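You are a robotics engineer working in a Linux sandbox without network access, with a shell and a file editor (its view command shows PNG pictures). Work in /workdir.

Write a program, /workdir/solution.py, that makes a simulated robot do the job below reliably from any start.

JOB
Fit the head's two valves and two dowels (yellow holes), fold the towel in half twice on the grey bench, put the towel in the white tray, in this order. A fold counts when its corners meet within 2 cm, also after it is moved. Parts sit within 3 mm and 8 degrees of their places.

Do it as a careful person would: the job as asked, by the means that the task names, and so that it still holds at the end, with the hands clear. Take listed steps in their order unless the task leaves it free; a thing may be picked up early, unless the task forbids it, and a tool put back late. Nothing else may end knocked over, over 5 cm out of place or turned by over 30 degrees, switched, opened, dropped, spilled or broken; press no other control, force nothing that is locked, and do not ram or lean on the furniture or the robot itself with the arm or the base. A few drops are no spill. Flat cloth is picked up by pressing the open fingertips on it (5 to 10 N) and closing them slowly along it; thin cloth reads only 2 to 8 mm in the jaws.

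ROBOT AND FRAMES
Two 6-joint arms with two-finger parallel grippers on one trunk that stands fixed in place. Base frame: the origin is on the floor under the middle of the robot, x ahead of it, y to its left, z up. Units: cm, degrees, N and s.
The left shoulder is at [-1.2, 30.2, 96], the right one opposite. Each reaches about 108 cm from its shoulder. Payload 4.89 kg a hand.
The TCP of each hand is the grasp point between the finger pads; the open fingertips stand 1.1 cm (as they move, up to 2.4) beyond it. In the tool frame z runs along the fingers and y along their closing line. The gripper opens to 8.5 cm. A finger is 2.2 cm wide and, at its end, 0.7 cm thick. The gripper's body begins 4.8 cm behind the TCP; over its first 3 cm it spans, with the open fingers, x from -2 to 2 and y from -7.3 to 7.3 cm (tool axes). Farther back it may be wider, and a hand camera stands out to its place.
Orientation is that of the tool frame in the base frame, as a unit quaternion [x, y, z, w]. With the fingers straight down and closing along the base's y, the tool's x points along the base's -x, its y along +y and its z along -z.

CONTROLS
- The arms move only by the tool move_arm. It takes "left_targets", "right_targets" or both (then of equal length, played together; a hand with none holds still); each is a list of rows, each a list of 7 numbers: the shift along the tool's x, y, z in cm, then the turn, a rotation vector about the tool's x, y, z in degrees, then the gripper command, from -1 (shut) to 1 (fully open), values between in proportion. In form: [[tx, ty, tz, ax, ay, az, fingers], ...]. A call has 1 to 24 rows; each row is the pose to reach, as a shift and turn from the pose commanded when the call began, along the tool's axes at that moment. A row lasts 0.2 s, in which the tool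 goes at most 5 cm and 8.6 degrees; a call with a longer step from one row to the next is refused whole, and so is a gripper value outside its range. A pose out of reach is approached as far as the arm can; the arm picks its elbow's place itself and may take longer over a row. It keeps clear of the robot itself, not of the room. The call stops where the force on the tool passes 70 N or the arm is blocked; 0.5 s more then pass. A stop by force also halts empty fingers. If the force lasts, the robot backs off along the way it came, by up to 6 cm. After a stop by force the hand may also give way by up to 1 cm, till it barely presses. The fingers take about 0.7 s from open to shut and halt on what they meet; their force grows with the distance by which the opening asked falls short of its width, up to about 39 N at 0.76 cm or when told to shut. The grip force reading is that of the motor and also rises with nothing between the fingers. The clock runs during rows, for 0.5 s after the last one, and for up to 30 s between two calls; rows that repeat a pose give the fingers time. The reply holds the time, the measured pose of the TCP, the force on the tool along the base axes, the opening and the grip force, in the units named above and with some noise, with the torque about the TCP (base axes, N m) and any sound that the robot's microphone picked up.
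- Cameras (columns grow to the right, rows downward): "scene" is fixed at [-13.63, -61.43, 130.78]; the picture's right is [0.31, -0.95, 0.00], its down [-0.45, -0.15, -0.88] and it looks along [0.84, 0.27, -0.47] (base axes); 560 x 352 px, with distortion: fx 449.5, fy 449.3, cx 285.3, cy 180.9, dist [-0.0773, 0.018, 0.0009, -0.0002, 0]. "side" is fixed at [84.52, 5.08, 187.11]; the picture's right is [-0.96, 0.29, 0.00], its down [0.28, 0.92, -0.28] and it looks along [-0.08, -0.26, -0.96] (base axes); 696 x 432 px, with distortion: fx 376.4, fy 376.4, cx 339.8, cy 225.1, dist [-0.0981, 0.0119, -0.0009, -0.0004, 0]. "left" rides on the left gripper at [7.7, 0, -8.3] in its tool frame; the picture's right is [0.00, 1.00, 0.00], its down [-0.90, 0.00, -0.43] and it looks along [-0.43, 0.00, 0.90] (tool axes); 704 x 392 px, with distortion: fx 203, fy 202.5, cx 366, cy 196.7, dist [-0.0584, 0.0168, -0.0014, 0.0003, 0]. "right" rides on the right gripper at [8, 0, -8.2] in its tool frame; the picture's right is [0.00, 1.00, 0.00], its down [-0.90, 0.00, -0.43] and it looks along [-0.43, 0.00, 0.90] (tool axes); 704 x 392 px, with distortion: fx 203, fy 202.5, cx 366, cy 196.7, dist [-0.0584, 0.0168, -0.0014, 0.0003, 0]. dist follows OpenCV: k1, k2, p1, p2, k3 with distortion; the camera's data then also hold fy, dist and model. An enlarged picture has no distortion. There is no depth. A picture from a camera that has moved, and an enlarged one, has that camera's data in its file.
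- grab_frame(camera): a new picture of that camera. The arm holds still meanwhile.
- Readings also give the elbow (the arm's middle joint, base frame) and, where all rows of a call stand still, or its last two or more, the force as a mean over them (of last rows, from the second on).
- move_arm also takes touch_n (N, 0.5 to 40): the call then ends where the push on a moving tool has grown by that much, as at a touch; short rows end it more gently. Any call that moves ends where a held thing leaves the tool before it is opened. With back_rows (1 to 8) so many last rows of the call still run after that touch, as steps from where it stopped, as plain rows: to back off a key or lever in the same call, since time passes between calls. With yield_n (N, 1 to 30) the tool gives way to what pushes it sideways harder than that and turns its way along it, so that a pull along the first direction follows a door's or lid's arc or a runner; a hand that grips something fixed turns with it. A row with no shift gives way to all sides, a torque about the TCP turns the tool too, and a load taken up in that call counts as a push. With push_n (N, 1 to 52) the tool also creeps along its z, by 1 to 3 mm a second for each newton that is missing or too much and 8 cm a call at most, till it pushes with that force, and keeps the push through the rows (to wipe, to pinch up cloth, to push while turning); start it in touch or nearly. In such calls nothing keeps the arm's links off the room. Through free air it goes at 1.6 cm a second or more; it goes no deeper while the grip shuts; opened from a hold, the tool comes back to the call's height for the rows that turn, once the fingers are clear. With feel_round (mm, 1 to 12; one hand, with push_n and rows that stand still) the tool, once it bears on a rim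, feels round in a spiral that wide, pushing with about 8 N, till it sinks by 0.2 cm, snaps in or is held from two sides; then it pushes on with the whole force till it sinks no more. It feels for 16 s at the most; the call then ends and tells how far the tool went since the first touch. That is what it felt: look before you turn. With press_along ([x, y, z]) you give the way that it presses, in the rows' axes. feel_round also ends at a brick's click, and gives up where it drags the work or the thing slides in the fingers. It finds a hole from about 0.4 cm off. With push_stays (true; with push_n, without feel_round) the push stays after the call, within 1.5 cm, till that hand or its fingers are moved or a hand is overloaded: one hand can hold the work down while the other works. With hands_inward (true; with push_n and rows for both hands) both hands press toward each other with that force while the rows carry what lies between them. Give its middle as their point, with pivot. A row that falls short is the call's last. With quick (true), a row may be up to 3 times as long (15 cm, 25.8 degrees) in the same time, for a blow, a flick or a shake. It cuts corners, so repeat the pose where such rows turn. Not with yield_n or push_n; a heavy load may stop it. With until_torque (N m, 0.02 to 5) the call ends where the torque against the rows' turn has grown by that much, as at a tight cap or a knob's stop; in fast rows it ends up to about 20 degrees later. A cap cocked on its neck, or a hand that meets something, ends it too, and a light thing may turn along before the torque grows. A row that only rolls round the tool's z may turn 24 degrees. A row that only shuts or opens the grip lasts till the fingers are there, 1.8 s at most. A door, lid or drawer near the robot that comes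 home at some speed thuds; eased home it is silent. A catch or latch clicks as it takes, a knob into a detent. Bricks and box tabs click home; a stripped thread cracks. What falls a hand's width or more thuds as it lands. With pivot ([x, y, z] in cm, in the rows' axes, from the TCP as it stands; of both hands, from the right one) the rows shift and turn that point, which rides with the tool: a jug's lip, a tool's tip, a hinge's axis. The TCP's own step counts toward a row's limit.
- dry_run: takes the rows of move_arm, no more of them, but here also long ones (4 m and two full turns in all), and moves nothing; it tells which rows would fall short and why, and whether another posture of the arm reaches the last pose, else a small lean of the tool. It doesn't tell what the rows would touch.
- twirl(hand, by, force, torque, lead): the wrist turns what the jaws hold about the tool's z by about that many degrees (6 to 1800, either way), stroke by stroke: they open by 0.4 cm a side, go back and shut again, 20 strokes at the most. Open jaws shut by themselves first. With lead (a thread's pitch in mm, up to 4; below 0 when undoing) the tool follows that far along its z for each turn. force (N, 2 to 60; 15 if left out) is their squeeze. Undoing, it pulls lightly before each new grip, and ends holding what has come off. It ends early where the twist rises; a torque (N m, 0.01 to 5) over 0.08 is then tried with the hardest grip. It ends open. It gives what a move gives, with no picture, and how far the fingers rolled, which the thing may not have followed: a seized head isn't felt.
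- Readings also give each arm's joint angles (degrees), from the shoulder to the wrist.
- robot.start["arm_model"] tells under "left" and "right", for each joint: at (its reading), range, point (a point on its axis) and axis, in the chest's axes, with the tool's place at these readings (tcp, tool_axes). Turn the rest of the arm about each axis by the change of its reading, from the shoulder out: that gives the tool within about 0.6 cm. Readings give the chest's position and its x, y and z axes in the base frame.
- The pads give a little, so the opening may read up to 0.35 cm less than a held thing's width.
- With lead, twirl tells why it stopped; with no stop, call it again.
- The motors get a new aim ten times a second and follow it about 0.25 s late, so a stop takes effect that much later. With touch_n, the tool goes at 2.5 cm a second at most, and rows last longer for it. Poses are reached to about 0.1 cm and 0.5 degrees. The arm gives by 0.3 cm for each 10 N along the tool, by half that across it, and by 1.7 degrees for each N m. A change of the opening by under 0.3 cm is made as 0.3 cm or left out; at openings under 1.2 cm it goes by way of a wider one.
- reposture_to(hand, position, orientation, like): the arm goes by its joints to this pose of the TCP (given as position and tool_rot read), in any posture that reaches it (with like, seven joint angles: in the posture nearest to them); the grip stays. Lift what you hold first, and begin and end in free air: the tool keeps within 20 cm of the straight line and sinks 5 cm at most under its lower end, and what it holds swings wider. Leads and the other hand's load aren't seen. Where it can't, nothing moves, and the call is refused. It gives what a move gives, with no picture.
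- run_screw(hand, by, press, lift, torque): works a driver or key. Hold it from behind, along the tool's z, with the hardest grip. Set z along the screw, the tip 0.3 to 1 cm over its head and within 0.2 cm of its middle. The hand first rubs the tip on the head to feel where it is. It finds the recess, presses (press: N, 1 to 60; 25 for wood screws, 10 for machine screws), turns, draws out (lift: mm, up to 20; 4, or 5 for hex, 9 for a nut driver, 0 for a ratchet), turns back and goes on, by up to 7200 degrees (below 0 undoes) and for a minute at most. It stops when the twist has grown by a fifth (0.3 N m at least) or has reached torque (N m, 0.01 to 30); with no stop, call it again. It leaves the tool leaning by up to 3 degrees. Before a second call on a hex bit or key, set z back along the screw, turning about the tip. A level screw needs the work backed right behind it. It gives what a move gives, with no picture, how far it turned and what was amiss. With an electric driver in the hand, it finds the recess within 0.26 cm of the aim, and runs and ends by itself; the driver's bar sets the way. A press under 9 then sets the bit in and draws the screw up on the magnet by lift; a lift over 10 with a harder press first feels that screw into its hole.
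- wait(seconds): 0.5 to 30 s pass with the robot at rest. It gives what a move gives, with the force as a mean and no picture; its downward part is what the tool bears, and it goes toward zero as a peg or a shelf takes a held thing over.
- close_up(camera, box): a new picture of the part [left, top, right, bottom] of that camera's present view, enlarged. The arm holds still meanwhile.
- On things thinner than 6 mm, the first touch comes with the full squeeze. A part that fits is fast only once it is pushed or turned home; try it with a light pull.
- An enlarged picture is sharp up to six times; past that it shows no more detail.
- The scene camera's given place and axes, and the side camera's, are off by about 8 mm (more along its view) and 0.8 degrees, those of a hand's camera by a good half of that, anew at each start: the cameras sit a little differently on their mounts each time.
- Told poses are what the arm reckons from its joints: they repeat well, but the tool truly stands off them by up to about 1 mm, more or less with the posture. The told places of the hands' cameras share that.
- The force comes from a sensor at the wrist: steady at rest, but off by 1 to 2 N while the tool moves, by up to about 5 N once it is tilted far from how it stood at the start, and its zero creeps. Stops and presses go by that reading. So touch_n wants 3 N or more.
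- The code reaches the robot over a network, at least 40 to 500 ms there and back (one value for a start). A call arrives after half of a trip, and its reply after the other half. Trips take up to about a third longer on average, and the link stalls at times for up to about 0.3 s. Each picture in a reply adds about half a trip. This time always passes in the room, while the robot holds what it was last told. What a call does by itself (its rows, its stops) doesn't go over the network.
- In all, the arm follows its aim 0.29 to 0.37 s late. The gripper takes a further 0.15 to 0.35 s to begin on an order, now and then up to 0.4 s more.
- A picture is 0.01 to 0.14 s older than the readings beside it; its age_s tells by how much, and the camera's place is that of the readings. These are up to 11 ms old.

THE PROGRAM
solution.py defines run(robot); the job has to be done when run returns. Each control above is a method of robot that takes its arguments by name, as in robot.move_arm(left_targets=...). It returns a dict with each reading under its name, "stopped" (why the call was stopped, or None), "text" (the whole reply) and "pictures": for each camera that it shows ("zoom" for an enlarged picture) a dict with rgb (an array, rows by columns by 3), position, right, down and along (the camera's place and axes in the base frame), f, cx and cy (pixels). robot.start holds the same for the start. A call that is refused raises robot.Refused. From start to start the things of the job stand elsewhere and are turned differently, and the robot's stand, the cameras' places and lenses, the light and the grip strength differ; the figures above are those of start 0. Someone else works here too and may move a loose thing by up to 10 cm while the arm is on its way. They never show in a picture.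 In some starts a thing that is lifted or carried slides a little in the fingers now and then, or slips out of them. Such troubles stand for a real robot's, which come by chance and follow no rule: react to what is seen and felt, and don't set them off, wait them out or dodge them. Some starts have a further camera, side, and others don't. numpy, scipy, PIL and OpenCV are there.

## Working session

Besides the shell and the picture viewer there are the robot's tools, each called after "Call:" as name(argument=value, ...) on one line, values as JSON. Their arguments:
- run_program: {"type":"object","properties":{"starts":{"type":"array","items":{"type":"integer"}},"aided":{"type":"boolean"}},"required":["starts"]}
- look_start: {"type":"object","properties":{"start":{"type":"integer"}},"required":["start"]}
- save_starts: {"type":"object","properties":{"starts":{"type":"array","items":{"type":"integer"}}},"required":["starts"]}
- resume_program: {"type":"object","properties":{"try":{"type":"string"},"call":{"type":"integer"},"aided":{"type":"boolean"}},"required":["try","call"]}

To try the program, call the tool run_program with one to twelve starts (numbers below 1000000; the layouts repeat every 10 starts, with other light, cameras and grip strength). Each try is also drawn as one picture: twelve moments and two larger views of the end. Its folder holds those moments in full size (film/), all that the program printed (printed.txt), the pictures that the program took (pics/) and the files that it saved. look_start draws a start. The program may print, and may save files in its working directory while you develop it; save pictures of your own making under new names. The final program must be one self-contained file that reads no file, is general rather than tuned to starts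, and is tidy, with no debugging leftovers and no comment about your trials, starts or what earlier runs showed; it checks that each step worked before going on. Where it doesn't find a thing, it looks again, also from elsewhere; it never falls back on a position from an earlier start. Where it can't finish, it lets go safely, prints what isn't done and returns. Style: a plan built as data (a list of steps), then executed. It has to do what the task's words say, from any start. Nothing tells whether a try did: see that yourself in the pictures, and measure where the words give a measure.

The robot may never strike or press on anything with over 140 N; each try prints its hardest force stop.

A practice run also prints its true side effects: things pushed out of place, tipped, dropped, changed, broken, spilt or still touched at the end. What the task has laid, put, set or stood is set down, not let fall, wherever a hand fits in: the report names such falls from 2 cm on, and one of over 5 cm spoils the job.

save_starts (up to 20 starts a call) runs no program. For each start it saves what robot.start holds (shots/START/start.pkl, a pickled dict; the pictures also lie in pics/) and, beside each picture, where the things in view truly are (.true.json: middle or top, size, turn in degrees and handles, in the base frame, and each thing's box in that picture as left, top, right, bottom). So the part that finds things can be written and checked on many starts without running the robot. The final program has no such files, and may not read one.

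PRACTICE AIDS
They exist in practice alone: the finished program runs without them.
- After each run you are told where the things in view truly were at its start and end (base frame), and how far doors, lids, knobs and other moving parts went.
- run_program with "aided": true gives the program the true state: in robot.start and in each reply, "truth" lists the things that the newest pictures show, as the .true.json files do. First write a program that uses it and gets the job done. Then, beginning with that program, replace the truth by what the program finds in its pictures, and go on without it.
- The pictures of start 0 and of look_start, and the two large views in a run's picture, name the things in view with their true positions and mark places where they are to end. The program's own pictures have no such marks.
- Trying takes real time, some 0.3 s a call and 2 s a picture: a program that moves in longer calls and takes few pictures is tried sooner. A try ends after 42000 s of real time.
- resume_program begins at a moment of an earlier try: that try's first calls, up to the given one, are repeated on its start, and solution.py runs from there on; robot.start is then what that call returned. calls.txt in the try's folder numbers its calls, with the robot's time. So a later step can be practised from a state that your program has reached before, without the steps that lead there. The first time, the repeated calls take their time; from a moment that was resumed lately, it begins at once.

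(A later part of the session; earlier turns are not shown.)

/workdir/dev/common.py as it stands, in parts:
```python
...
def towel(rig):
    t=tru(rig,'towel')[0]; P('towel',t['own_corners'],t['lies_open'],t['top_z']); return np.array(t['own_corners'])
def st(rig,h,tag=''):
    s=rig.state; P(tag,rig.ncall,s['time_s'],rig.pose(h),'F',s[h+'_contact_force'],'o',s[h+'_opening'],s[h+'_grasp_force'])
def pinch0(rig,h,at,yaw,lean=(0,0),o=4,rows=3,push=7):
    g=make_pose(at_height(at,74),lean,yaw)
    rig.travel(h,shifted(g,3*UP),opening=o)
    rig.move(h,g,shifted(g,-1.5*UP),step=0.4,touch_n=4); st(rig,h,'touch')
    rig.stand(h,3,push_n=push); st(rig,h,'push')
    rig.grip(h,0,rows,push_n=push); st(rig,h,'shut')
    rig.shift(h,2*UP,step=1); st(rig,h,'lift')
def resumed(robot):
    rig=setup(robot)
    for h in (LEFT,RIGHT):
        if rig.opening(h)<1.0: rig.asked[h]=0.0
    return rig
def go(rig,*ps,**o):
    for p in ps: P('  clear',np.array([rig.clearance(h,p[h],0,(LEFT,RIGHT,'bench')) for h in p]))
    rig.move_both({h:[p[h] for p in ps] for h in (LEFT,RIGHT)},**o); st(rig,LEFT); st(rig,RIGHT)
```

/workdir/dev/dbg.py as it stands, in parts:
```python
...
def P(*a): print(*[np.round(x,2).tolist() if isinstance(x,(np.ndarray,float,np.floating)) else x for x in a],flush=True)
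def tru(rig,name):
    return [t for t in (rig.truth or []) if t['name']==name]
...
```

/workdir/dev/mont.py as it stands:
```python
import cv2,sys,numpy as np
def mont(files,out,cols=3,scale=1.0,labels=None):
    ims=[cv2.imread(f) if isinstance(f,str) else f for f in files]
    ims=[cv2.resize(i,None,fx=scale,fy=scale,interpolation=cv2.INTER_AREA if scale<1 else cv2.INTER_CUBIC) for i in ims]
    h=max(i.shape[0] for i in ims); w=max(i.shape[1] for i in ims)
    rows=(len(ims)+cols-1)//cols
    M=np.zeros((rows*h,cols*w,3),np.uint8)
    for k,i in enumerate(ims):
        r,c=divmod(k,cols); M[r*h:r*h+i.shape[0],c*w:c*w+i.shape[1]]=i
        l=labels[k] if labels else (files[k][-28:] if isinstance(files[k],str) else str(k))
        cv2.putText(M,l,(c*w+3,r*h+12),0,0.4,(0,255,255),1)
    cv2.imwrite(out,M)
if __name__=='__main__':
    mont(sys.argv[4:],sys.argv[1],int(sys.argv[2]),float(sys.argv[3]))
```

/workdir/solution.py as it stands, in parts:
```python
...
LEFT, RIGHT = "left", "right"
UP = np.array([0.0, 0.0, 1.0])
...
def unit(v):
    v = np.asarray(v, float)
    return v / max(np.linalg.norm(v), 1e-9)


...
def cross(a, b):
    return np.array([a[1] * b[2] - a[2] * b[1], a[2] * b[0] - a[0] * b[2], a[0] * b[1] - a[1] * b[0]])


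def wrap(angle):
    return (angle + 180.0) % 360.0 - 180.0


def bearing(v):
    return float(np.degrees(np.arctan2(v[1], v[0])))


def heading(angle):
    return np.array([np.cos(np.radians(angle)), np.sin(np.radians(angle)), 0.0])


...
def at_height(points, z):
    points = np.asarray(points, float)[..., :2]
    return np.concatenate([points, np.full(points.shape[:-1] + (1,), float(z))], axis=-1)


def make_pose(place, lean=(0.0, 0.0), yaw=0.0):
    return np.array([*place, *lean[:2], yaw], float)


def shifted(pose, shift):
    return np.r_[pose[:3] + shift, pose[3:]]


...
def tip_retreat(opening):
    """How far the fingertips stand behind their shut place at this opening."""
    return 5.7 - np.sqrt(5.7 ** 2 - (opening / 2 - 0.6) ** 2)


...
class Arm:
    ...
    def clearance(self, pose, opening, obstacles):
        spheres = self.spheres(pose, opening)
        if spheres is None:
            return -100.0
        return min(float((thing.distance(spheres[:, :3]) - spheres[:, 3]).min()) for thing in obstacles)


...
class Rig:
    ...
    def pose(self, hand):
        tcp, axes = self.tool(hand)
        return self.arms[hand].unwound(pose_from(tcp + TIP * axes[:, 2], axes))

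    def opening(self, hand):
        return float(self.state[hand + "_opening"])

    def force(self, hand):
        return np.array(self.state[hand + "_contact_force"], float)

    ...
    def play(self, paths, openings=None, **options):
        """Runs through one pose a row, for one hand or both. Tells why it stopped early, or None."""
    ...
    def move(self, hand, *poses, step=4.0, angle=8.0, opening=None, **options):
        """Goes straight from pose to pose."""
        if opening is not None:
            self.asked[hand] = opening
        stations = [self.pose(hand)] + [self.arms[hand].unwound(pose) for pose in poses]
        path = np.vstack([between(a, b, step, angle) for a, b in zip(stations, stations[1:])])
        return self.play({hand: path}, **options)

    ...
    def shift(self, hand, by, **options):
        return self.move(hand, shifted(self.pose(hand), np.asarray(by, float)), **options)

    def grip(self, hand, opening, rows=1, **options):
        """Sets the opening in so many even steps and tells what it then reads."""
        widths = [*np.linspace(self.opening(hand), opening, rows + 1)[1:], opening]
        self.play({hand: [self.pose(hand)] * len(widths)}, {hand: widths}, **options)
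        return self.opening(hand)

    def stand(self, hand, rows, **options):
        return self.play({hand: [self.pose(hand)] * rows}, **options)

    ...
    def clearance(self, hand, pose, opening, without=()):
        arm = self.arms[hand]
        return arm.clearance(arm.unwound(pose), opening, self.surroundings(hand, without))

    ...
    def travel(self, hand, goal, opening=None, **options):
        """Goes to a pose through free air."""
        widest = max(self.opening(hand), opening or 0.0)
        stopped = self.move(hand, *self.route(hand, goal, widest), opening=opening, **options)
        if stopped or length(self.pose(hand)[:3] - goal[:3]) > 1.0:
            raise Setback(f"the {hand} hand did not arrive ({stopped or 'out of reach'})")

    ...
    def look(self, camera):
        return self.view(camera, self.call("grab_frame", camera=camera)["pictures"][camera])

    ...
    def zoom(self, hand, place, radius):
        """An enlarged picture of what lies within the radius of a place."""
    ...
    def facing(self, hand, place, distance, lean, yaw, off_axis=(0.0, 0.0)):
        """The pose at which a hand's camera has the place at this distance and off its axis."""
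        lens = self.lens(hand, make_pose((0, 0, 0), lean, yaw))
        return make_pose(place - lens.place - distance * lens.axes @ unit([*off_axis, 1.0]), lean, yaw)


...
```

Call:
resume_program(try="006_start3", call=19, aided=true)

```text
start 3: the program ran to its end; ended at 65 s after 16 calls; force stops 0; side effects: none; picture: runs/008_start3/film.png
truly, at the start (base frame, cm): scraped cylinder head middle [72.7, -37.9, 78.0], turned -70.0 degrees; big lapped valve middle [72.6, -72.2, 73.8], turned -55.0 degrees; small lapped valve middle [71.4, -58.5, 73.7], turned 133.0 degrees; dowel sleeve middle [61.5, -53.4, 77.6], turned -90.0 degrees; dowel sleeve middle [61.5, -56.8, 77.6], turned -90.0 degrees; towel middle [77.8, -14.3, 74.7], its own corners [[75.9, -19.8, 73.1], [87.4, -20.1, 76.1], [87.9, -2.1, 73.5], [63.0, -10.3, 73.1]], 34% lying open; grey bench top [83.5, -28.8, 73.0], turned -90.0 degrees; white tray top [95.7, -53.8, 73.4], turned -90.0 degrees; valve block middle [66.3, -55.1, 75.2], turned -90.0 degrees
truly, at the end (base frame, cm): scraped cylinder head middle [72.7, -37.9, 78.0], turned -70.0 degrees; big lapped valve middle [72.6, -72.2, 73.8], turned -55.0 degrees; small lapped valve middle [71.4, -58.5, 73.7], turned 133.0 degrees; dowel sleeve middle [61.5, -53.4, 77.6], turned -90.0 degrees; dowel sleeve middle [61.5, -56.8, 77.6], turned -90.0 degrees; towel middle [74.5, -6.8, 73.3], its own corners [[85.3, 6.6, 73.1], [82.6, -22.6, 73.1], [82.8, -21.2, 73.3], [85.3, 7.5, 73.3]], 49% lying open; grey bench top [83.5, -28.8, 73.0], turned -90.0 degrees; white tray top [95.7, -53.8, 73.4], turned -90.0 degrees; white tray middle [95.7, -53.8, 74.4], turned -90.0 degrees; valve block middle [66.3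, -55.1, 75.2], turned -90.0 degrees; measuring jug middle [89.6, 37.7, 67.1], turned -91.0 degrees; duct tape middle [88.4, 35.6, 112.1], turned -91.0 degrees
  clear [1.94, 23.14]
 1 48.1 [83.97, 4.54, 112.09, 30.04, 20.39, -89.83] F [-1.9, -1.2, 0.1] o 0.2 7.4
 1 48.1 [83.96, -20.49, 112.03, 24.83, -0.64, -89.92] F [-1.4, -0.2, -1.5] o 0.24 15.8
  clear [3.11, 26.25]
  clear [9.98, 12.59]
 3 54.7 [57.05, 4.27, 87.03, 0.11, 20.12, -90.16] F [-0.5, -0.2, 0.2] o 0.2 7.7
 3 54.7 [56.97, -20.18, 86.96, 0.16, 0.0, -90.0] F [0.3, -0.6, 0.1] o 0.24 15.1
towel [[82.8, 6.9, 73.1], [82.4, -22.3, 73.1], [57.8, -21.5, 85.7], [57.1, 6.0, 89.0]] 0.64 89.0
  clear [3.98, 7.81]
  clear [3.63, 1.65]
 5 59.5 [80.53, 4.51, 74.9, -0.02, 29.66, -89.92] F [-1.4, -0.1, 0.5] o 0.2 7.7
 5 59.5 [80.6, -19.94, 74.96, 0.0, 0.0, -89.84] F [-0.2, 0.0, 0.0] o 0.24 15.3
towel [[85.0, 6.6, 73.1], [82.6, -22.6, 73.1], [81.9, -21.4, 74.4], [80.6, 5.9, 77.1]] 0.48 77.1
  clear [3.64, 0.95]
 9 60.6 [80.62, 4.57, 74.3, -0.33, 30.0, -90.0] F [-1.4, -0.5, 0.8] o 0.2 7.8
 9 60.6 [80.62, -19.95, 74.15, 0.16, 0.0, -89.84] F [0.0, -0.3, 0.2] o 0.24 15.4
towel [[85.3, 6.6, 73.1], [82.6, -22.6, 73.1], [82.8, -21.2, 73.3], [82.1, 7.0, 76.2]] 0.49 76.2
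  clear [-100.0, 5.15]
 12 64.3 [81.54, 4.54, 83.94, 0.25, 30.23, -90.0] F [-1.1, -0.1, 0.2] o 3.0 0.1
 12 64.3 [81.54, -19.98, 83.98, 0.24, -0.08, -89.84] F [0.2, -0.3, 0.0] o 2.95 0.0
towel [[85.3, 6.6, 73.1], [82.6, -22.6, 73.1], [82.8, -21.2, 73.3], [85.3, 7.5, 73.3]] 0.49 74.9
86.2
```

```bash
cd /workdir; R=runs/008_start3; python3 dev/mont.py /tmp/m.png 2 0.8 $(ls $R/pics/*.png | tail -7 | sed -n '1p;3p;4p;5p;6p;7p')
```

```text
(no output)
```

View /tmp/m.png

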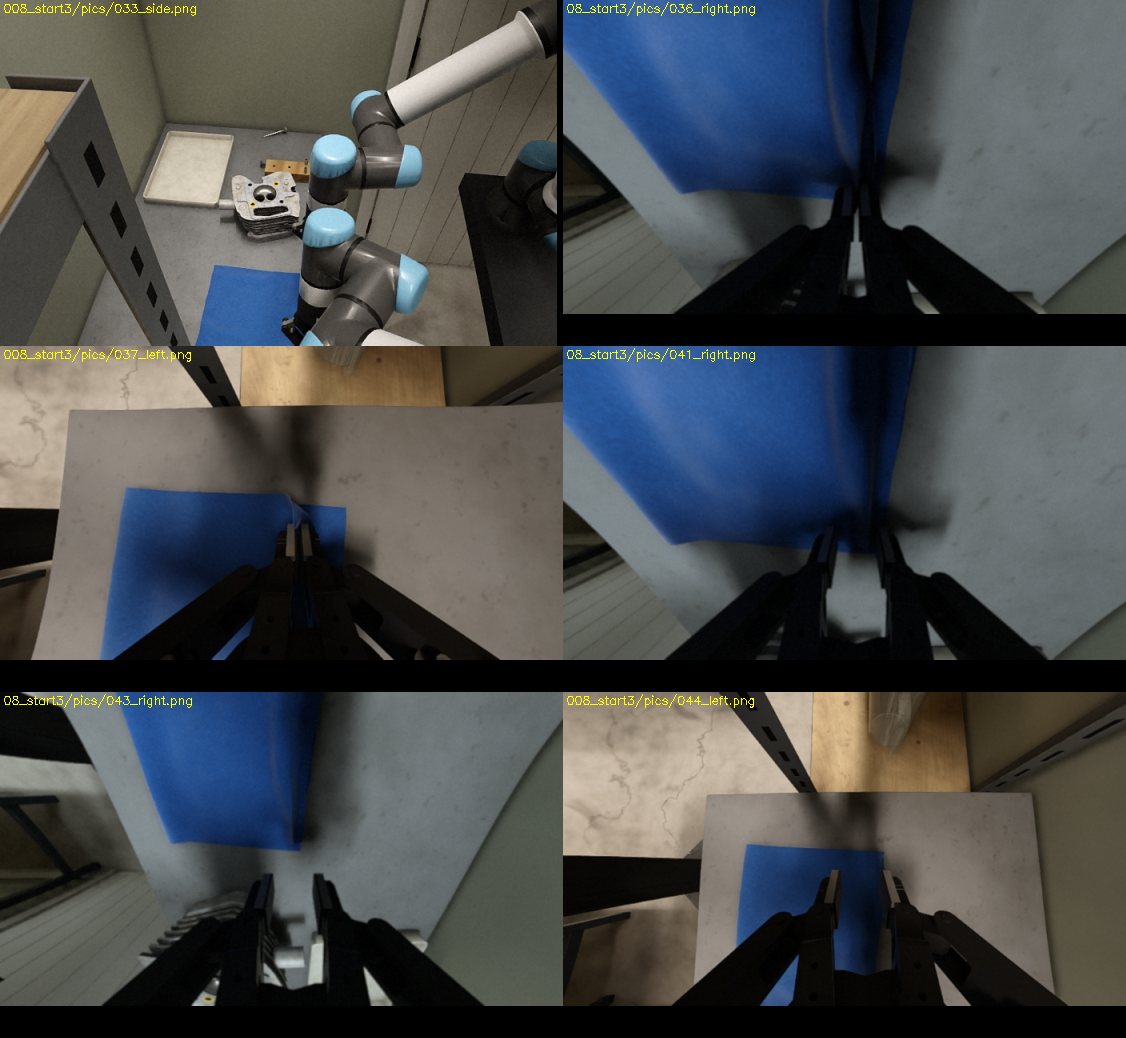

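```bash
cd /workdir; tail -3 runs/008_start3/calls.txt
cat > dev/e7.py <<'E'
def run(robot):
    t0=time.time()
    rig=resumed(robot); rig.look('side'); C=towel(rig); K=np.array(tru(rig,'towel')[0]['corners']); P(K)
    nl=K[np.argmax(-K[:,0]+K[:,1])]; nr=K[np.argmax(-K[:,0]-K[:,1])]; fl=C[0]; fr=C[2]
    u=unit(at_height(fl-nl,0)); v=cross(UP,u); yaw=bearing(u)
    rig.travel(LEFT,make_pose((55,8,82),(25,0),0))
    pinch0(rig,RIGHT,fl-2.0*u-3.0*v,yaw,12*u,rows=4); rig.look(RIGHT); towel(rig)
    rig.shift(RIGHT,-1.2*UP,step=1)
    P([rig.clearance(LEFT,make_pose(at_height(nl+2*u-3*v,77),l*u,yaw),4,('bench',)) for l in (25,30,35,40,45)])
    pinch0(rig,LEFT,nl+2.5*u-3.0*v,yaw+ (0 if 0 else -180),40*u,rows=4); rig.look(LEFT); towel(rig)
    def pair(k,z,l,r): return {LEFT:make_pose(at_height((1-k)*(nl-3*v)+k*(nr+3*v)+2.5*u,z),l*u,yaw-180),RIGHT:make_pose(at_height((1-k)*(fl-3*v)+k*(fr+3*v)-2*u,z),r*u,yaw)}
    go(rig,pair(0.2,81,40,10),pair(0.5,85,40,5),step=1.5); rig.look(RIGHT); towel(rig)
    go(rig,pair(0.8,82,40,0),pair(1,75,40,0),step=1.5); rig.look(RIGHT); towel(rig)
    rig.play({h:[rig.pose(h)]*2 for h in (LEFT,RIGHT)},{h:[3,3] for h in (LEFT,RIGHT)})
    go(rig,pair(1.02,85,40,0),step=1.5); rig.look(RIGHT); towel(rig); P(tru(rig,'towel')[0]['corners'])
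    rig.travel(LEFT,make_pose((45,20,95),(20,0),-90))
    rig.travel(RIGHT,rig.facing(RIGHT,np.array([74,-14,73]),28,(-15,0),0),opening=8.5)
    rig.zoom(RIGHT,np.array([74,-14,73]),13); towel(rig)
    P(time.time()-t0)
E
cat src/[0-4]*.py dev/dbg.py dev/common.py dev/e7.py > solution.py
```

```text
33 64.3 s move_arm
34 64.4 s grab_frame
35 64.5 s grab_frame
```

Call:
resume_program(try="008_start3", call=33, aided=true)

```text
start 3: the program crashed; ended at 85 s after 11 calls; force stops 0; side effects: shop towel is still touched; picture: runs/009_start3/film.png
truly, at the start (base frame, cm): scraped cylinder head middle [72.7, -37.9, 78.0], turned -70.0 degrees; big lapped valve middle [72.6, -72.2, 73.8], turned -55.0 degrees; small lapped valve middle [71.4, -58.5, 73.7], turned 133.0 degrees; dowel sleeve middle [61.5, -53.4, 77.6], turned -90.0 degrees; dowel sleeve middle [61.5, -56.8, 77.6], turned -90.0 degrees; towel middle [77.8, -14.3, 74.7], its own corners [[75.9, -19.8, 73.1], [87.4, -20.1, 76.1], [87.9, -2.1, 73.5], [63.0, -10.3, 73.1]], 34% lying open; grey bench top [83.5, -28.8, 73.0], turned -90.0 degrees; white tray top [95.7, -53.8, 73.4], turned -90.0 degrees; valve block middle [66.3, -55.1, 75.2], turned -90.0 degrees
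truly, at the end (base frame, cm): scraped cylinder head middle [72.7, -37.9, 78.0], turned -70.0 degrees; big lapped valve middle [72.6, -72.2, 73.8], turned -55.0 degrees; small lapped valve middle [71.4, -58.5, 73.7], turned 133.0 degrees; dowel sleeve middle [61.5, -53.4, 77.6], turned -90.0 degrees; dowel sleeve middle [61.5, -56.8, 77.6], turned -90.0 degrees; towel middle [75.2, -6.4, 73.3], its own corners [[85.2, 6.5, 73.1], [82.6, -22.3, 73.1], [83.3, -20.7, 73.2], [83.8, 7.5, 73.8]], 48% lying open; grey bench top [83.5, -28.8, 73.0], turned -90.0 degrees; white tray top [95.7, -53.8, 73.4], turned -90.0 degrees; measuring jug middle [89.6, 37.7, 67.1], turned -91.0 degrees
towel [[85.3, 6.6, 73.1], [82.6, -22.6, 73.1], [82.8, -21.2, 73.3], [85.3, 7.5, 73.3]] 0.49 74.9
[[65.2, 8.7, 74.0], [63.5, -21.0, 73.3], [82.6, -22.6, 73.1], [85.3, 7.5, 73.3]]
touch 4 74.3 [83.12, 3.84, 73.38, 11.67, -0.93, -5.76] F [-0.4, -0.9, 0.8] o 3.96 0.2
push 5 75.7 [83.14, 3.92, 73.33, 11.8, -0.82, -5.77] F [-1.3, -0.7, 6.2] o 4.0 0.6
shut 6 83.0 [83.19, 3.89, 73.52, 12.02, -1.07, -5.77] F [-0.2, -0.6, 7.6] o 0.29 10.0
lift 7 84.0 [83.07, 3.83, 75.03, 11.78, -1.17, -5.77] F [-0.3, -1.0, -1.1] o 0.2 8.0
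towel [[85.2, 6.5, 73.1], [82.6, -22.3, 73.1], [83.3, -20.7, 73.2], [83.8, 7.1, 73.2]] 0.48 75.9
[0.765082232768354, 1.4051327882593037, 2.2153184887178026, 3.154475005239292, 4.187489321459642]
Traceback (most recent call last):
  File "solution.py", line 530, in run
    pinch0(rig,LEFT,nl+2.5*u-3.0*v,yaw+ (0 if 0 else -180),40*u,rows=4); rig.look(LEFT); towel(rig)
    ~~~~~~^^^^^^^^^^^^^^^^^^^^^^^^^^^^^^^^^^^^^^^^^^^^^^^^^^^^^^^^^^^^^
  File "solution.py", line 508, in pinch0
    rig.travel(h,shifted(g,3*UP),opening=o)
    ~~~~~~~~~~^^^^^^^^^^^^^^^^^^^^^^^^^^^^^
  File "solution.py", line 424, in travel
    stopped = self.move(hand, *self.route(hand, goal, widest), opening=opening, **options)
                               ~~~~~~~~~~^^^^^^^^^^^^^^^^^^^^
  File "solution.py", line 396, in route
    raise Setback(f"the {hand} hand has no room at {np.round(goal[:3])}")
<run_path>.Setback: the left hand has no room at [67.  5. 77.]
```

```bash
cd /workdir; cat > dev/e8.py <<'E'
def test(rig,name,at,close_dir,o,push,rows=4,pitch=0):
    yaw=wrap(bearing(close_dir)-90)
    if abs(yaw)>90: yaw=wrap(yaw+180)
    g=make_pose(at_height(at,74-tip_retreat(o)),pitch*heading(yaw),yaw); h=RIGHT
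    rig.travel(h,shifted(g,4*UP),opening=o)
    rig.move(h,g,shifted(g,-1.5*UP),step=0.4,touch_n=4)
    rig.stand(h,3,push_n=push); z=rig.pose(h)[2]+tip_retreat(o)
    o1=rig.grip(h,0,rows,push_n=push); f=rig.force(h); z1=rig.pose(h)[2]
    rig.shift(h,4*UP,step=1); P(name,'z',z,z1,'o',o1,rig.opening(h),f,rig.state['time_s'])
    rig.zoom(LEFT,at+2*UP,6); towel(rig)
    rig.shift(h,-3.5*UP,step=1); rig.grip(h,o); rig.shift(h,5*UP); rig.look(RIGHT); return towel(rig)
def run(robot):
    t0=time.time()
    rig=resumed(robot); rig.look('side'); C=towel(rig); K=np.array(tru(rig,'towel')[0]['corners'])
    nl=K[np.argmax(-K[:,0]+K[:,1])]; fl=C[0]
    u=unit(at_height(fl-nl,0)); v=cross(UP,u)
    rig.travel(LEFT,make_pose((55,5,82),(60,-10),-170),opening=8.5)
    C=test(rig,'E',C[0]-2.5*unit(u+v),u-v,6,7)
    C=test(rig,'A',C[2]-1.5*u+2.5*v,u,4,7)
    C=test(rig,'C',(C[0]+C[1])/2-2*u,v,8,10)
    C=test(rig,'D',C[0]-2*u-3*v,v,4,25)
    C=test(rig,'B',C[2]-2.5*u+2.5*v,u,7,7)
    P(time.time()-t0)
E
cat src/[0-4]*.py dev/dbg.py dev/common.py dev/e8.py > solution.py
```

```text
(no output)
```

Call:
resume_program(try="008_start3", call=33, aided=true)

```text
start 3: the program ran to its end; ended at 162 s after 54 calls; force stops 0; side effects: none; picture: runs/010_start3/film.png
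truly, at the start (base frame, cm): scraped cylinder head middle [72.7, -37.9, 78.0], turned -70.0 degrees; big lapped valve middle [72.6, -72.2, 73.8], turned -55.0 degrees; small lapped valve middle [71.4, -58.5, 73.7], turned 133.0 degrees; dowel sleeve middle [61.5, -53.4, 77.6], turned -90.0 degrees; dowel sleeve middle [61.5, -56.8, 77.6], turned -90.0 degrees; towel middle [77.8, -14.3, 74.7], its own corners [[75.9, -19.8, 73.1], [87.4, -20.1, 76.1], [87.9, -2.1, 73.5], [63.0, -10.3, 73.1]], 34% lying open; grey bench top [83.5, -28.8, 73.0], turned -90.0 degrees; white tray top [95.7, -53.8, 73.4], turned -90.0 degrees; valve block middle [66.3, -55.1, 75.2], turned -90.0 degrees
truly, at the end (base frame, cm): scraped cylinder head middle [72.7, -37.9, 78.0], turned -70.0 degrees; big lapped valve middle [72.6, -72.2, 73.8], turned -55.0 degrees; small lapped valve middle [71.4, -58.5, 73.7], turned 133.0 degrees; dowel sleeve middle [61.5, -53.4, 77.6], turned -90.0 degrees; dowel sleeve middle [61.5, -56.8, 77.6], turned -90.0 degrees; towel middle [79.3, -6.0, 73.5], its own corners [[88.4, 6.9, 73.1], [86.8, -19.9, 73.1], [87.4, -18.1, 73.1], [89.1, 7.3, 73.2]], 46% lying open; grey bench top [83.5, -28.8, 73.0], turned -90.0 degrees; white tray top [95.7, -53.8, 73.4], turned -90.0 degrees; white tray middle [95.7, -53.8, 74.4], turned -90.0 degrees; valve block middle [66.3, -55.1, 75.2], turned -90.0 degrees
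towel [[85.3, 6.6, 73.1], [82.6, -22.6, 73.1], [82.8, -21.2, 73.3], [85.3, 7.5, 73.3]] 0.49 74.9
E z 73.3 73.33 o 0.4 0.4 [0.8, -0.3, 6.8] 83.4
towel [[85.2, 6.5, 78.0], [83.8, -20.7, 73.1], [84.4, -19.3, 73.2], [85.2, 7.0, 79.0]] 0.44 79.2
towel [[85.2, 7.7, 74.1], [83.8, -20.8, 73.1], [84.4, -19.5, 73.2], [85.4, 8.7, 74.3]] 0.49 74.7
A z 73.26 73.33 o 0.29 0.29 [0.4, -0.1, 7.2] 104.2
towel [[85.5, 8.1, 73.6], [85.4, -20.8, 73.1], [84.5, -19.1, 75.8], [86.1, 9.0, 73.5]] 0.48 78.2
towel [[85.4, 8.1, 73.7], [85.5, -20.9, 73.1], [85.6, -19.5, 73.3], [86.0, 9.1, 73.7]] 0.48 74.8
C z 73.26 73.3 o 0.96 0.92 [-0.4, 0.2, 11.1] 121.7
towel [[87.1, 4.4, 73.6], [87.6, -17.2, 73.1], [88.4, -15.0, 73.2], [88.1, 4.3, 73.3]] 0.43 79.9
towel [[87.1, 5.1, 73.7], [86.9, -18.8, 73.1], [87.8, -16.8, 73.3], [87.7, 5.6, 73.7]] 0.45 76.9
D z 73.27 73.29 o 0.4 0.4 [-0.1, 1.5, 26.2] 137.8
towel [[86.8, 2.4, 74.1], [86.6, -20.0, 73.1], [87.7, -18.0, 73.3], [87.5, 3.1, 74.3]] 0.43 77.6
towel [[88.1, 4.8, 73.1], [86.6, -19.9, 73.1], [87.7, -18.0, 73.4], [88.8, 4.9, 73.2]] 0.46 76.4
B z 73.2 73.25 o 0.36 0.36 [-1.0, -0.1, 8.2] 157.3
towel [[88.4, 6.9, 73.1], [86.3, -19.0, 76.5], [85.5, -17.6, 76.8], [89.1, 7.3, 73.2]] 0.44 79.5
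towel [[88.4, 6.9, 73.1], [86.8, -19.9, 73.1], [87.4, -18.1, 73.1], [89.1, 7.3, 73.2]] 0.46 76.0
247.48
```

```bash
cd /workdir; R=runs/010_start3; python3 dev/mont.py /tmp/m.png 4 0.55 $(ls $R/pics/*.png | tail -10)
```

```text
(no output)
```

View /tmp/m.png

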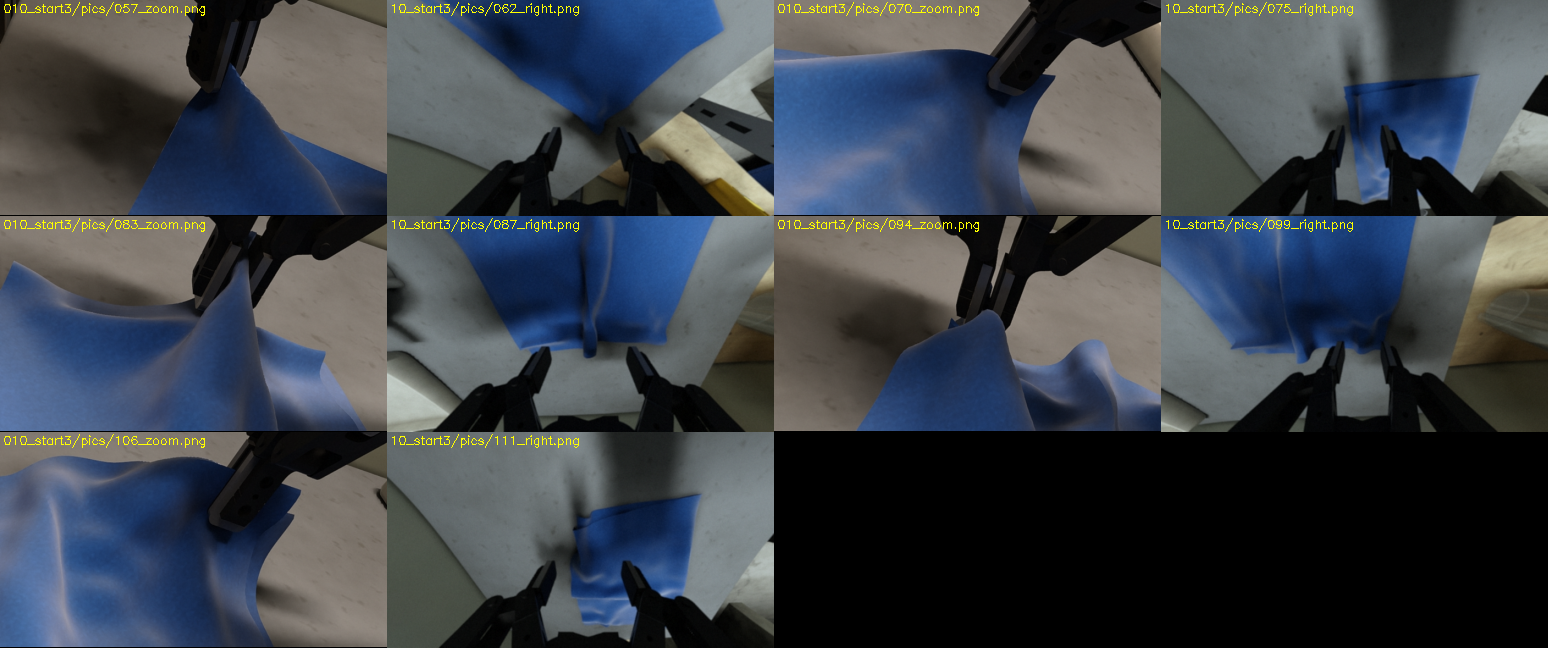

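```bash
cd /workdir
cat >> dev/common.py <<'E'
def pinch1(rig,h,at,yaw,o,lean=(0,0),slide=np.zeros(3),rows=14,push=7):
    g=make_pose(at_height(at,74.3-tip_retreat(o)),lean,yaw)
    rig.travel(h,shifted(g,4*UP),opening=o)
    rig.move(h,g,shifted(g,-1.8*UP),step=0.4,touch_n=4)
    rig.stand(h,3,push_n=push); p=rig.pose(h); st(rig,h,'push')
    ks=list(np.linspace(0,1,rows+1)[1:])
    rig.play({h:[shifted(p,k*slide) for k in ks]},{h:[o*(1-k) for k in ks]},push_n=push); st(rig,h,'shut')
    rig.shift(h,2*UP,step=1); st(rig,h,'lift')
E
cat > dev/e9.py <<'E'
def run(robot):
    t0=time.time()
    rig=resumed(robot); rig.look('side'); C=towel(rig); K=np.array(tru(rig,'towel')[0]['corners']); P(K)
    nl=K[np.argmax(-K[:,0]+K[:,1])]; nr=K[np.argmax(-K[:,0]-K[:,1])]; fl=C[0]; fr=C[2]
    u=unit(at_height(fl-nl,0)); v=cross(UP,u); yaw=bearing(u)
    rig.travel(LEFT,make_pose((52,-3,84),(60,-10),-170),opening=8.5)
    pinch1(rig,RIGHT,fl-9*u-3.0*v,yaw,6.5,slide=-3.2*v); rig.look(LEFT); C=towel(rig)
    a=rig.pose(RIGHT)[:3]; b=(C[1]+C[2])/2-9*u+4.5*v
    W=lambda k,z:make_pose(at_height((1-k)*a+k*b,z),(0,0),yaw)
    rig.move(RIGHT,W(0.15,80),W(0.5,82.5),step=1.5); rig.look(LEFT); towel(rig)
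    rig.move(RIGHT,W(0.85,80),W(1,75.5),step=1.5); rig.look(LEFT); towel(rig); st(rig,RIGHT)
    rig.grip(RIGHT,5); rig.look(LEFT); towel(rig)
    rig.shift(RIGHT,8*UP-3*v,step=1.5); rig.look(LEFT); C=towel(rig); P(tru(rig,'towel')[0]['corners'])
    rig.look(RIGHT)
    c=C.mean(0); d=unit(u-v)
    pinch1(rig,RIGHT,c-3.0*d,bearing(d),7,slide=0.3*d); rig.look(LEFT); towel(rig)
    rig.shift(RIGHT,14*UP-8*d,step=1.5); rig.shift(RIGHT,12*UP-3*d,step=1.5); rig.look(LEFT); towel(rig)
    rig.move(RIGHT,make_pose((88,-25,100),(10,0),-45),make_pose((88,-44,96.5),(10,0),-45),step=2); rig.look('side')
    rig.move(RIGHT,make_pose((91,-48,92),(15,-10),-45),make_pose((101,-61,75.5),(25,-15),-45),step=1.5); towel(rig);st(rig,RIGHT)
    rig.grip(RIGHT,5); rig.shift(RIGHT,8*UP-np.array([3,0,0])); rig.look(RIGHT); towel(rig); P(tru(rig,'towel')[0]['corners'])
    P(time.time()-t0)
E
cat src/[0-4]*.py dev/dbg.py dev/common.py dev/e9.py > solution.py
```

```text
(no output)
```

Call:
resume_program(try="008_start3", call=33, aided=true)

```text
start 3: the program ran to its end; ended at 123 s after 35 calls; force stops 0; side effects: none; picture: runs/011_start3/film.png
truly, at the start (base frame, cm): scraped cylinder head middle [72.7, -37.9, 78.0], turned -70.0 degrees; big lapped valve middle [72.6, -72.2, 73.8], turned -55.0 degrees; small lapped valve middle [71.4, -58.5, 73.7], turned 133.0 degrees; dowel sleeve middle [61.5, -53.4, 77.6], turned -90.0 degrees; dowel sleeve middle [61.5, -56.8, 77.6], turned -90.0 degrees; towel middle [77.8, -14.3, 74.7], its own corners [[75.9, -19.8, 73.1], [87.4, -20.1, 76.1], [87.9, -2.1, 73.5], [63.0, -10.3, 73.1]], 34% lying open; grey bench top [83.5, -28.8, 73.0], turned -90.0 degrees; white tray top [95.7, -53.8, 73.4],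 turned -90.0 degrees; valve block middle [66.3, -55.1, 75.2], turned -90.0 degrees
truly, at the end (base frame, cm): scraped cylinder head middle [72.7, -37.9, 78.0], turned -70.0 degrees; big lapped valve middle [72.6, -72.2, 73.8], turned -55.0 degrees; small lapped valve middle [71.4, -58.5, 73.7], turned 133.0 degrees; dowel sleeve middle [61.5, -53.4, 77.6], turned -90.0 degrees; dowel sleeve middle [61.5, -56.8, 77.6], turned -90.0 degrees; towel middle [97.9, -54.0, 74.9], its own corners [[99.5, -64.8, 76.5], [105.3, -49.7, 73.5], [94.2, -55.6, 73.5], [100.2, -66.9, 75.3]], 27% lying open; grey bench top [83.5, -28.8, 73.0], turned -90.0 degrees; white tray top [95.7, -53.8, 73.4], turned -90.0 degrees; white tray middle [95.7, -53.8, 74.4], turned -90.0 degrees; valve block middle [66.3, -55.1, 75.2], turned -90.0 degrees
towel [[85.3, 6.6, 73.1], [82.6, -22.6, 73.1], [82.8, -21.2, 73.3], [85.3, 7.5, 73.3]] 0.49 74.9
[[65.2, 8.7, 74.0], [63.5, -21.0, 73.3], [82.6, -22.6, 73.1], [85.3, 7.5, 73.3]]
push 5 76.5 [76.11, 4.61, 72.62, 0.0, 0.0, -5.84] F [-1.0, -0.7, 6.3] o 6.53 1.0
shut 6 80.7 [75.79, 1.42, 73.28, 0.25, 0.33, -5.84] F [0.2, 1.2, 5.8] o 0.72 15.9
lift 7 81.8 [75.71, 1.37, 74.88, 0.01, 0.11, -5.84] F [-0.1, -0.5, 0.1] o 0.68 15.8
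towel [[81.4, 5.6, 73.1], [82.6, -22.4, 73.1], [82.8, -20.9, 73.3], [80.7, 6.5, 73.1]] 0.43 77.1
towel [[79.4, -4.3, 77.6], [82.6, -22.4, 73.1], [82.9, -20.9, 73.3], [78.7, -3.5, 78.8]] 0.3 84.7
towel [[79.8, -12.0, 74.1], [82.6, -22.4, 73.1], [83.0, -21.0, 73.3], [78.8, -11.8, 73.9]] 0.23 78.0
 12 87.0 [74.19, -16.28, 75.62, 0.09, -0.46, -5.84] F [0.2, -0.3, 0.0] o 0.68 15.4
towel [[79.9, -12.2, 74.1], [82.6, -22.4, 73.1], [83.0, -21.0, 73.3], [79.5, -11.9, 74.2]] 0.23 77.6
towel [[79.7, -12.7, 74.1], [82.6, -22.4, 73.1], [83.0, -21.0, 73.3], [79.1, -12.4, 74.2]] 0.23 77.1
[[64.0, -7.3, 74.5], [63.5, -20.7, 73.2], [82.6, -22.4, 73.1], [83.9, -9.2, 73.3]]
push 20 97.8 [79.2, -14.74, 72.77, -0.1, 0.05, -51.18] F [-0.1, -0.3, 5.6] o 7.03 1.8
shut 21 102.2 [79.41, -14.95, 73.61, -0.36, 0.05, -51.18] F [-1.3, -0.1, 8.1] o 0.76 29.7
lift 22 103.3 [79.33, -15.04, 75.2, -0.26, -0.0, -51.08] F [0.1, -0.4, -0.3] o 0.43 20.3
towel [[78.7, -14.3, 76.3], [84.3, -22.0, 73.1], [84.8, -20.8, 73.5], [78.6, -14.0, 76.1]] 0.2 78.7
towel [[71.8, -5.8, 102.3], [76.4, -4.9, 85.4], [73.8, -9.3, 84.1], [71.7, -5.5, 102.2]] 0.11 104.7
towel [[100.0, -60.2, 76.1], [105.3, -49.7, 73.5], [94.2, -55.6, 73.5], [99.9, -59.9, 75.8]] 0.23 79.6
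 30 120.0 [101.02, -61.07, 75.62, 25.21, -15.46, -45.01] F [-1.0, -2.2, -1.8] o 0.43 20.2
towel [[99.5, -64.8, 76.5], [105.3, -49.7, 73.5], [94.2, -55.6, 73.5], [100.2, -66.9, 75.3]] 0.27 78.0
[[98.5, -42.0, 74.1], [90.3, -40.5, 73.5], [88.9, -57.2, 73.8], [104.3, -66.9, 74.3]]
234.61
```

```bash
cd /workdir; R=runs/011_start3; python3 dev/mont.py /tmp/m.png 3 0.55 $(ls $R/pics/*.png | tail -10 | head -6)
```

```text
(no output)
```

View /tmp/m.png

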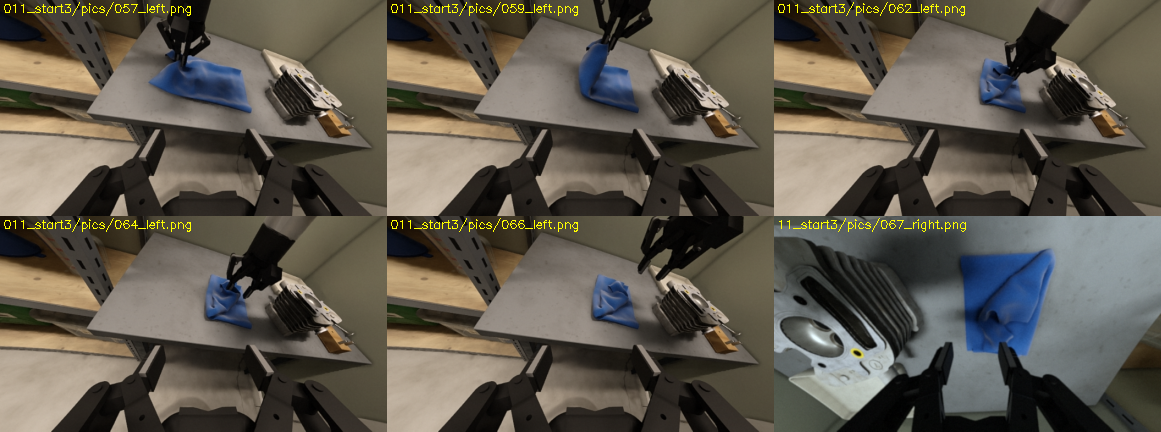

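```bash
cd /workdir
cat > dev/e10.py <<'E'
def run(robot):
    t0=time.time()
    rig=resumed(robot); rig.look('side'); C=towel(rig); K=np.array(tru(rig,'towel')[0]['corners']); P(K)
    nl=K[np.argmax(-K[:,0]+K[:,1])]; nr=K[np.argmax(-K[:,0]-K[:,1])]; fl=C[0]; fr=(C[1]+C[2])/2
    u=unit(at_height(fl-nl,0)); v=cross(UP,u); yaw=bearing(u)
    rig.travel(LEFT,make_pose((55,8,82),(25,0),0))
    pinch1(rig,RIGHT,fl-1.8*u-2.2*v,yaw,6,2*u,slide=-2.0*v); rig.look(RIGHT); towel(rig)
    rig.shift(RIGHT,-1.2*UP,step=1)
    P([rig.clearance(LEFT,make_pose(at_height(nl+2.5*u-3*v,77),l*u,yaw),6,('bench',)) for l in (20,25,30,35,40,45)])
    pinch1(rig,LEFT,nl+2.5*u-3.0*v,yaw,6,28*u,slide=-2.0*v); rig.look(LEFT); towel(rig)
    a={h:rig.pose(h)[:3] for h in (LEFT,RIGHT)}; b={LEFT:nr+3*v+2.5*u,RIGHT:fr+3*v-1.8*u}
    def pair(k,z): return {h:make_pose(at_height((1-k)*a[h]+k*b[h],z),(28 if h==LEFT else 2)*u,yaw) for h in a}
    go(rig,pair(0.15,80),pair(0.5,83.5),step=1.5); rig.look(LEFT); towel(rig)
    go(rig,pair(0.85,80),pair(1,75.5),step=1.5); rig.look(RIGHT); rig.look(LEFT); towel(rig)
    rig.play({h:[rig.pose(h)]*2 for h in (LEFT,RIGHT)},{h:[4,4] for h in (LEFT,RIGHT)}); towel(rig)
    go(rig,pair(1.1,84),step=1.5); rig.look(RIGHT); towel(rig); P(tru(rig,'towel')[0]['corners'])
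    rig.travel(LEFT,make_pose((52,-3,84),(60,-10),-170),opening=8.5)
    rig.zoom(LEFT,np.array([74,-14,73]),10)
    rig.travel(RIGHT,rig.facing(RIGHT,np.array([74,-14,73]),28,(-15,0),0),opening=8.5)
    rig.zoom(RIGHT,np.array([74,-14,73]),13); towel(rig)
    P(time.time()-t0)
E
cat src/[0-4]*.py dev/dbg.py dev/common.py dev/e10.py > solution.py
```

```text
(no output)
```

Call:
resume_program(try="008_start3", call=33, aided=true)

```text
start 3: the program ran to its end; ended at 111 s after 30 calls; force stops 0; side effects: none; picture: runs/012_start3/film.png
truly, at the start (base frame, cm): scraped cylinder head middle [72.7, -37.9, 78.0], turned -70.0 degrees; big lapped valve middle [72.6, -72.2, 73.8], turned -55.0 degrees; small lapped valve middle [71.4, -58.5, 73.7], turned 133.0 degrees; dowel sleeve middle [61.5, -53.4, 77.6], turned -90.0 degrees; dowel sleeve middle [61.5, -56.8, 77.6], turned -90.0 degrees; towel middle [77.8, -14.3, 74.7], its own corners [[75.9, -19.8, 73.1], [87.4, -20.1, 76.1], [87.9, -2.1, 73.5], [63.0, -10.3, 73.1]], 34% lying open; grey bench top [83.5, -28.8, 73.0], turned -90.0 degrees; white tray top [95.7, -53.8, 73.4], turned -90.0 degrees; valve block middle [66.3, -55.1, 75.2], turned -90.0 degrees
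truly, at the end (base frame, cm): scraped cylinder head middle [72.7, -37.9, 78.0], turned -70.0 degrees; big lapped valve middle [72.6, -72.2, 73.8], turned -55.0 degrees; small lapped valve middle [71.4, -58.5, 73.7], turned 133.0 degrees; dowel sleeve middle [61.5, -53.4, 77.6], turned -90.0 degrees; dowel sleeve middle [61.5, -56.8, 77.6], turned -90.0 degrees; towel middle [73.9, -15.6, 73.8], its own corners [[83.9, -18.9, 75.0], [82.2, -22.0, 73.1], [82.7, -20.6, 73.3], [84.5, -18.4, 75.4]], 22% lying open; grey bench top [83.5, -28.8, 73.0], turned -90.0 degrees; white tray top [95.7, -53.8, 73.4], turned -90.0 degrees; valve block middle [66.3, -55.1, 75.2], turned -90.0 degrees
towel [[85.3, 6.6, 73.1], [82.6, -22.6, 73.1], [82.8, -21.2, 73.3], [85.3, 7.5, 73.3]] 0.49 74.9
[[65.2, 8.7, 74.0], [63.5, -21.0, 73.3], [82.6, -22.6, 73.1], [85.3, 7.5, 73.3]]
push 5 76.3 [83.44, 4.66, 72.75, 2.28, -0.35, -6.08] F [-1.2, -0.5, 6.9] o 6.0 1.5
shut 6 79.8 [83.21, 2.77, 73.33, 2.42, 0.1, -5.97] F [-0.1, 1.2, 6.6] o 1.2 31.3
lift 7 80.9 [83.16, 2.64, 74.87, 2.18, 0.0, -5.97] F [0.4, -0.5, -0.5] o 1.2 30.6
towel [[84.8, 2.2, 74.8], [83.2, -21.8, 73.1], [83.5, -20.4, 73.3], [85.3, 3.0, 74.5]] 0.45 77.3
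[2.4268660576186396, 3.3926688452375875, 4.34264399837029, 5.27450874606075, 6.186168606779775, 7.0754271837086415]
push 12 88.6 [67.47, 5.4, 73.22, 28.02, -3.01, -6.15] F [-1.0, -0.2, 5.2] o 6.04 0.8
shut 13 92.1 [67.19, 3.47, 73.67, 28.47, -3.09, -5.91] F [-1.0, 2.1, 7.8] o 0.36 30.9
lift 14 93.2 [67.13, 3.44, 75.29, 28.0, -3.07, -5.91] F [-1.1, 0.5, -0.9] o 0.36 30.8
towel [[84.8, 2.3, 73.6], [81.8, -22.1, 73.1], [82.2, -20.7, 73.2], [85.3, 3.0, 73.3]] 0.42 76.8
  clear [10.97, 13.26]
  clear [12.05, 14.04]
 16 96.2 [66.67, -7.4, 83.49, 28.14, -3.08, -5.91] F [-1.2, 0.3, -0.7] o 0.36 30.5
 16 96.2 [82.18, -8.01, 83.48, 1.82, -0.32, -5.96] F [0.2, 0.1, 0.0] o 1.2 30.7
towel [[83.8, -8.4, 83.4], [81.9, -22.1, 73.1], [82.2, -20.7, 73.2], [84.3, -7.7, 83.1]] 0.25 85.9
  clear [11.0, 6.15]
  clear [6.92, 0.7]
 18 99.0 [66.19, -18.25, 75.56, 27.77, -2.97, -6.5] F [-0.9, 0.5, -0.1] o 0.36 31.0
 18 99.0 [81.23, -18.76, 75.48, 1.82, -0.32, -5.96] F [0.0, -0.8, 0.4] o 1.24 30.8
towel [[82.8, -19.2, 75.5], [82.1, -22.0, 73.1], [82.6, -20.6, 73.2], [83.3, -18.4, 75.1]] 0.22 77.9
towel [[83.6, -18.2, 75.1], [82.2, -22.0, 73.1], [82.7, -20.6, 73.3], [84.3, -17.5, 75.2]] 0.22 76.7
  clear [8.87, 4.36]
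 22 102.8 [66.23, -20.57, 84.0, 27.78, -2.85, -6.03] F [-0.9, 0.4, -0.9] o 3.96 0.0
 22 102.8 [81.05, -20.83, 84.05, 1.82, -0.32, -5.97] F [0.2, -0.3, 0.0] o 4.04 0.0
towel [[83.9, -18.9, 75.0], [82.2, -22.0, 73.1], [82.7, -20.6, 73.3], [84.5, -18.4, 75.4]] 0.22 76.3
[[83.3, -8.8, 73.4], [63.2, -9.5, 74.1], [63.0, -20.6, 73.2], [84.1, -21.3, 75.3]]
towel [[83.9, -18.9, 75.0], [82.2, -22.0, 73.1], [82.7, -20.6, 73.3], [84.5, -18.4, 75.4]] 0.22 76.3
147.98
```

```bash
cd /workdir; R=runs/012_start3; python3 dev/mont.py /tmp/m.png 3 0.6 $(ls $R/pics/*.png | tail -8)
```

```text
(no output)
```

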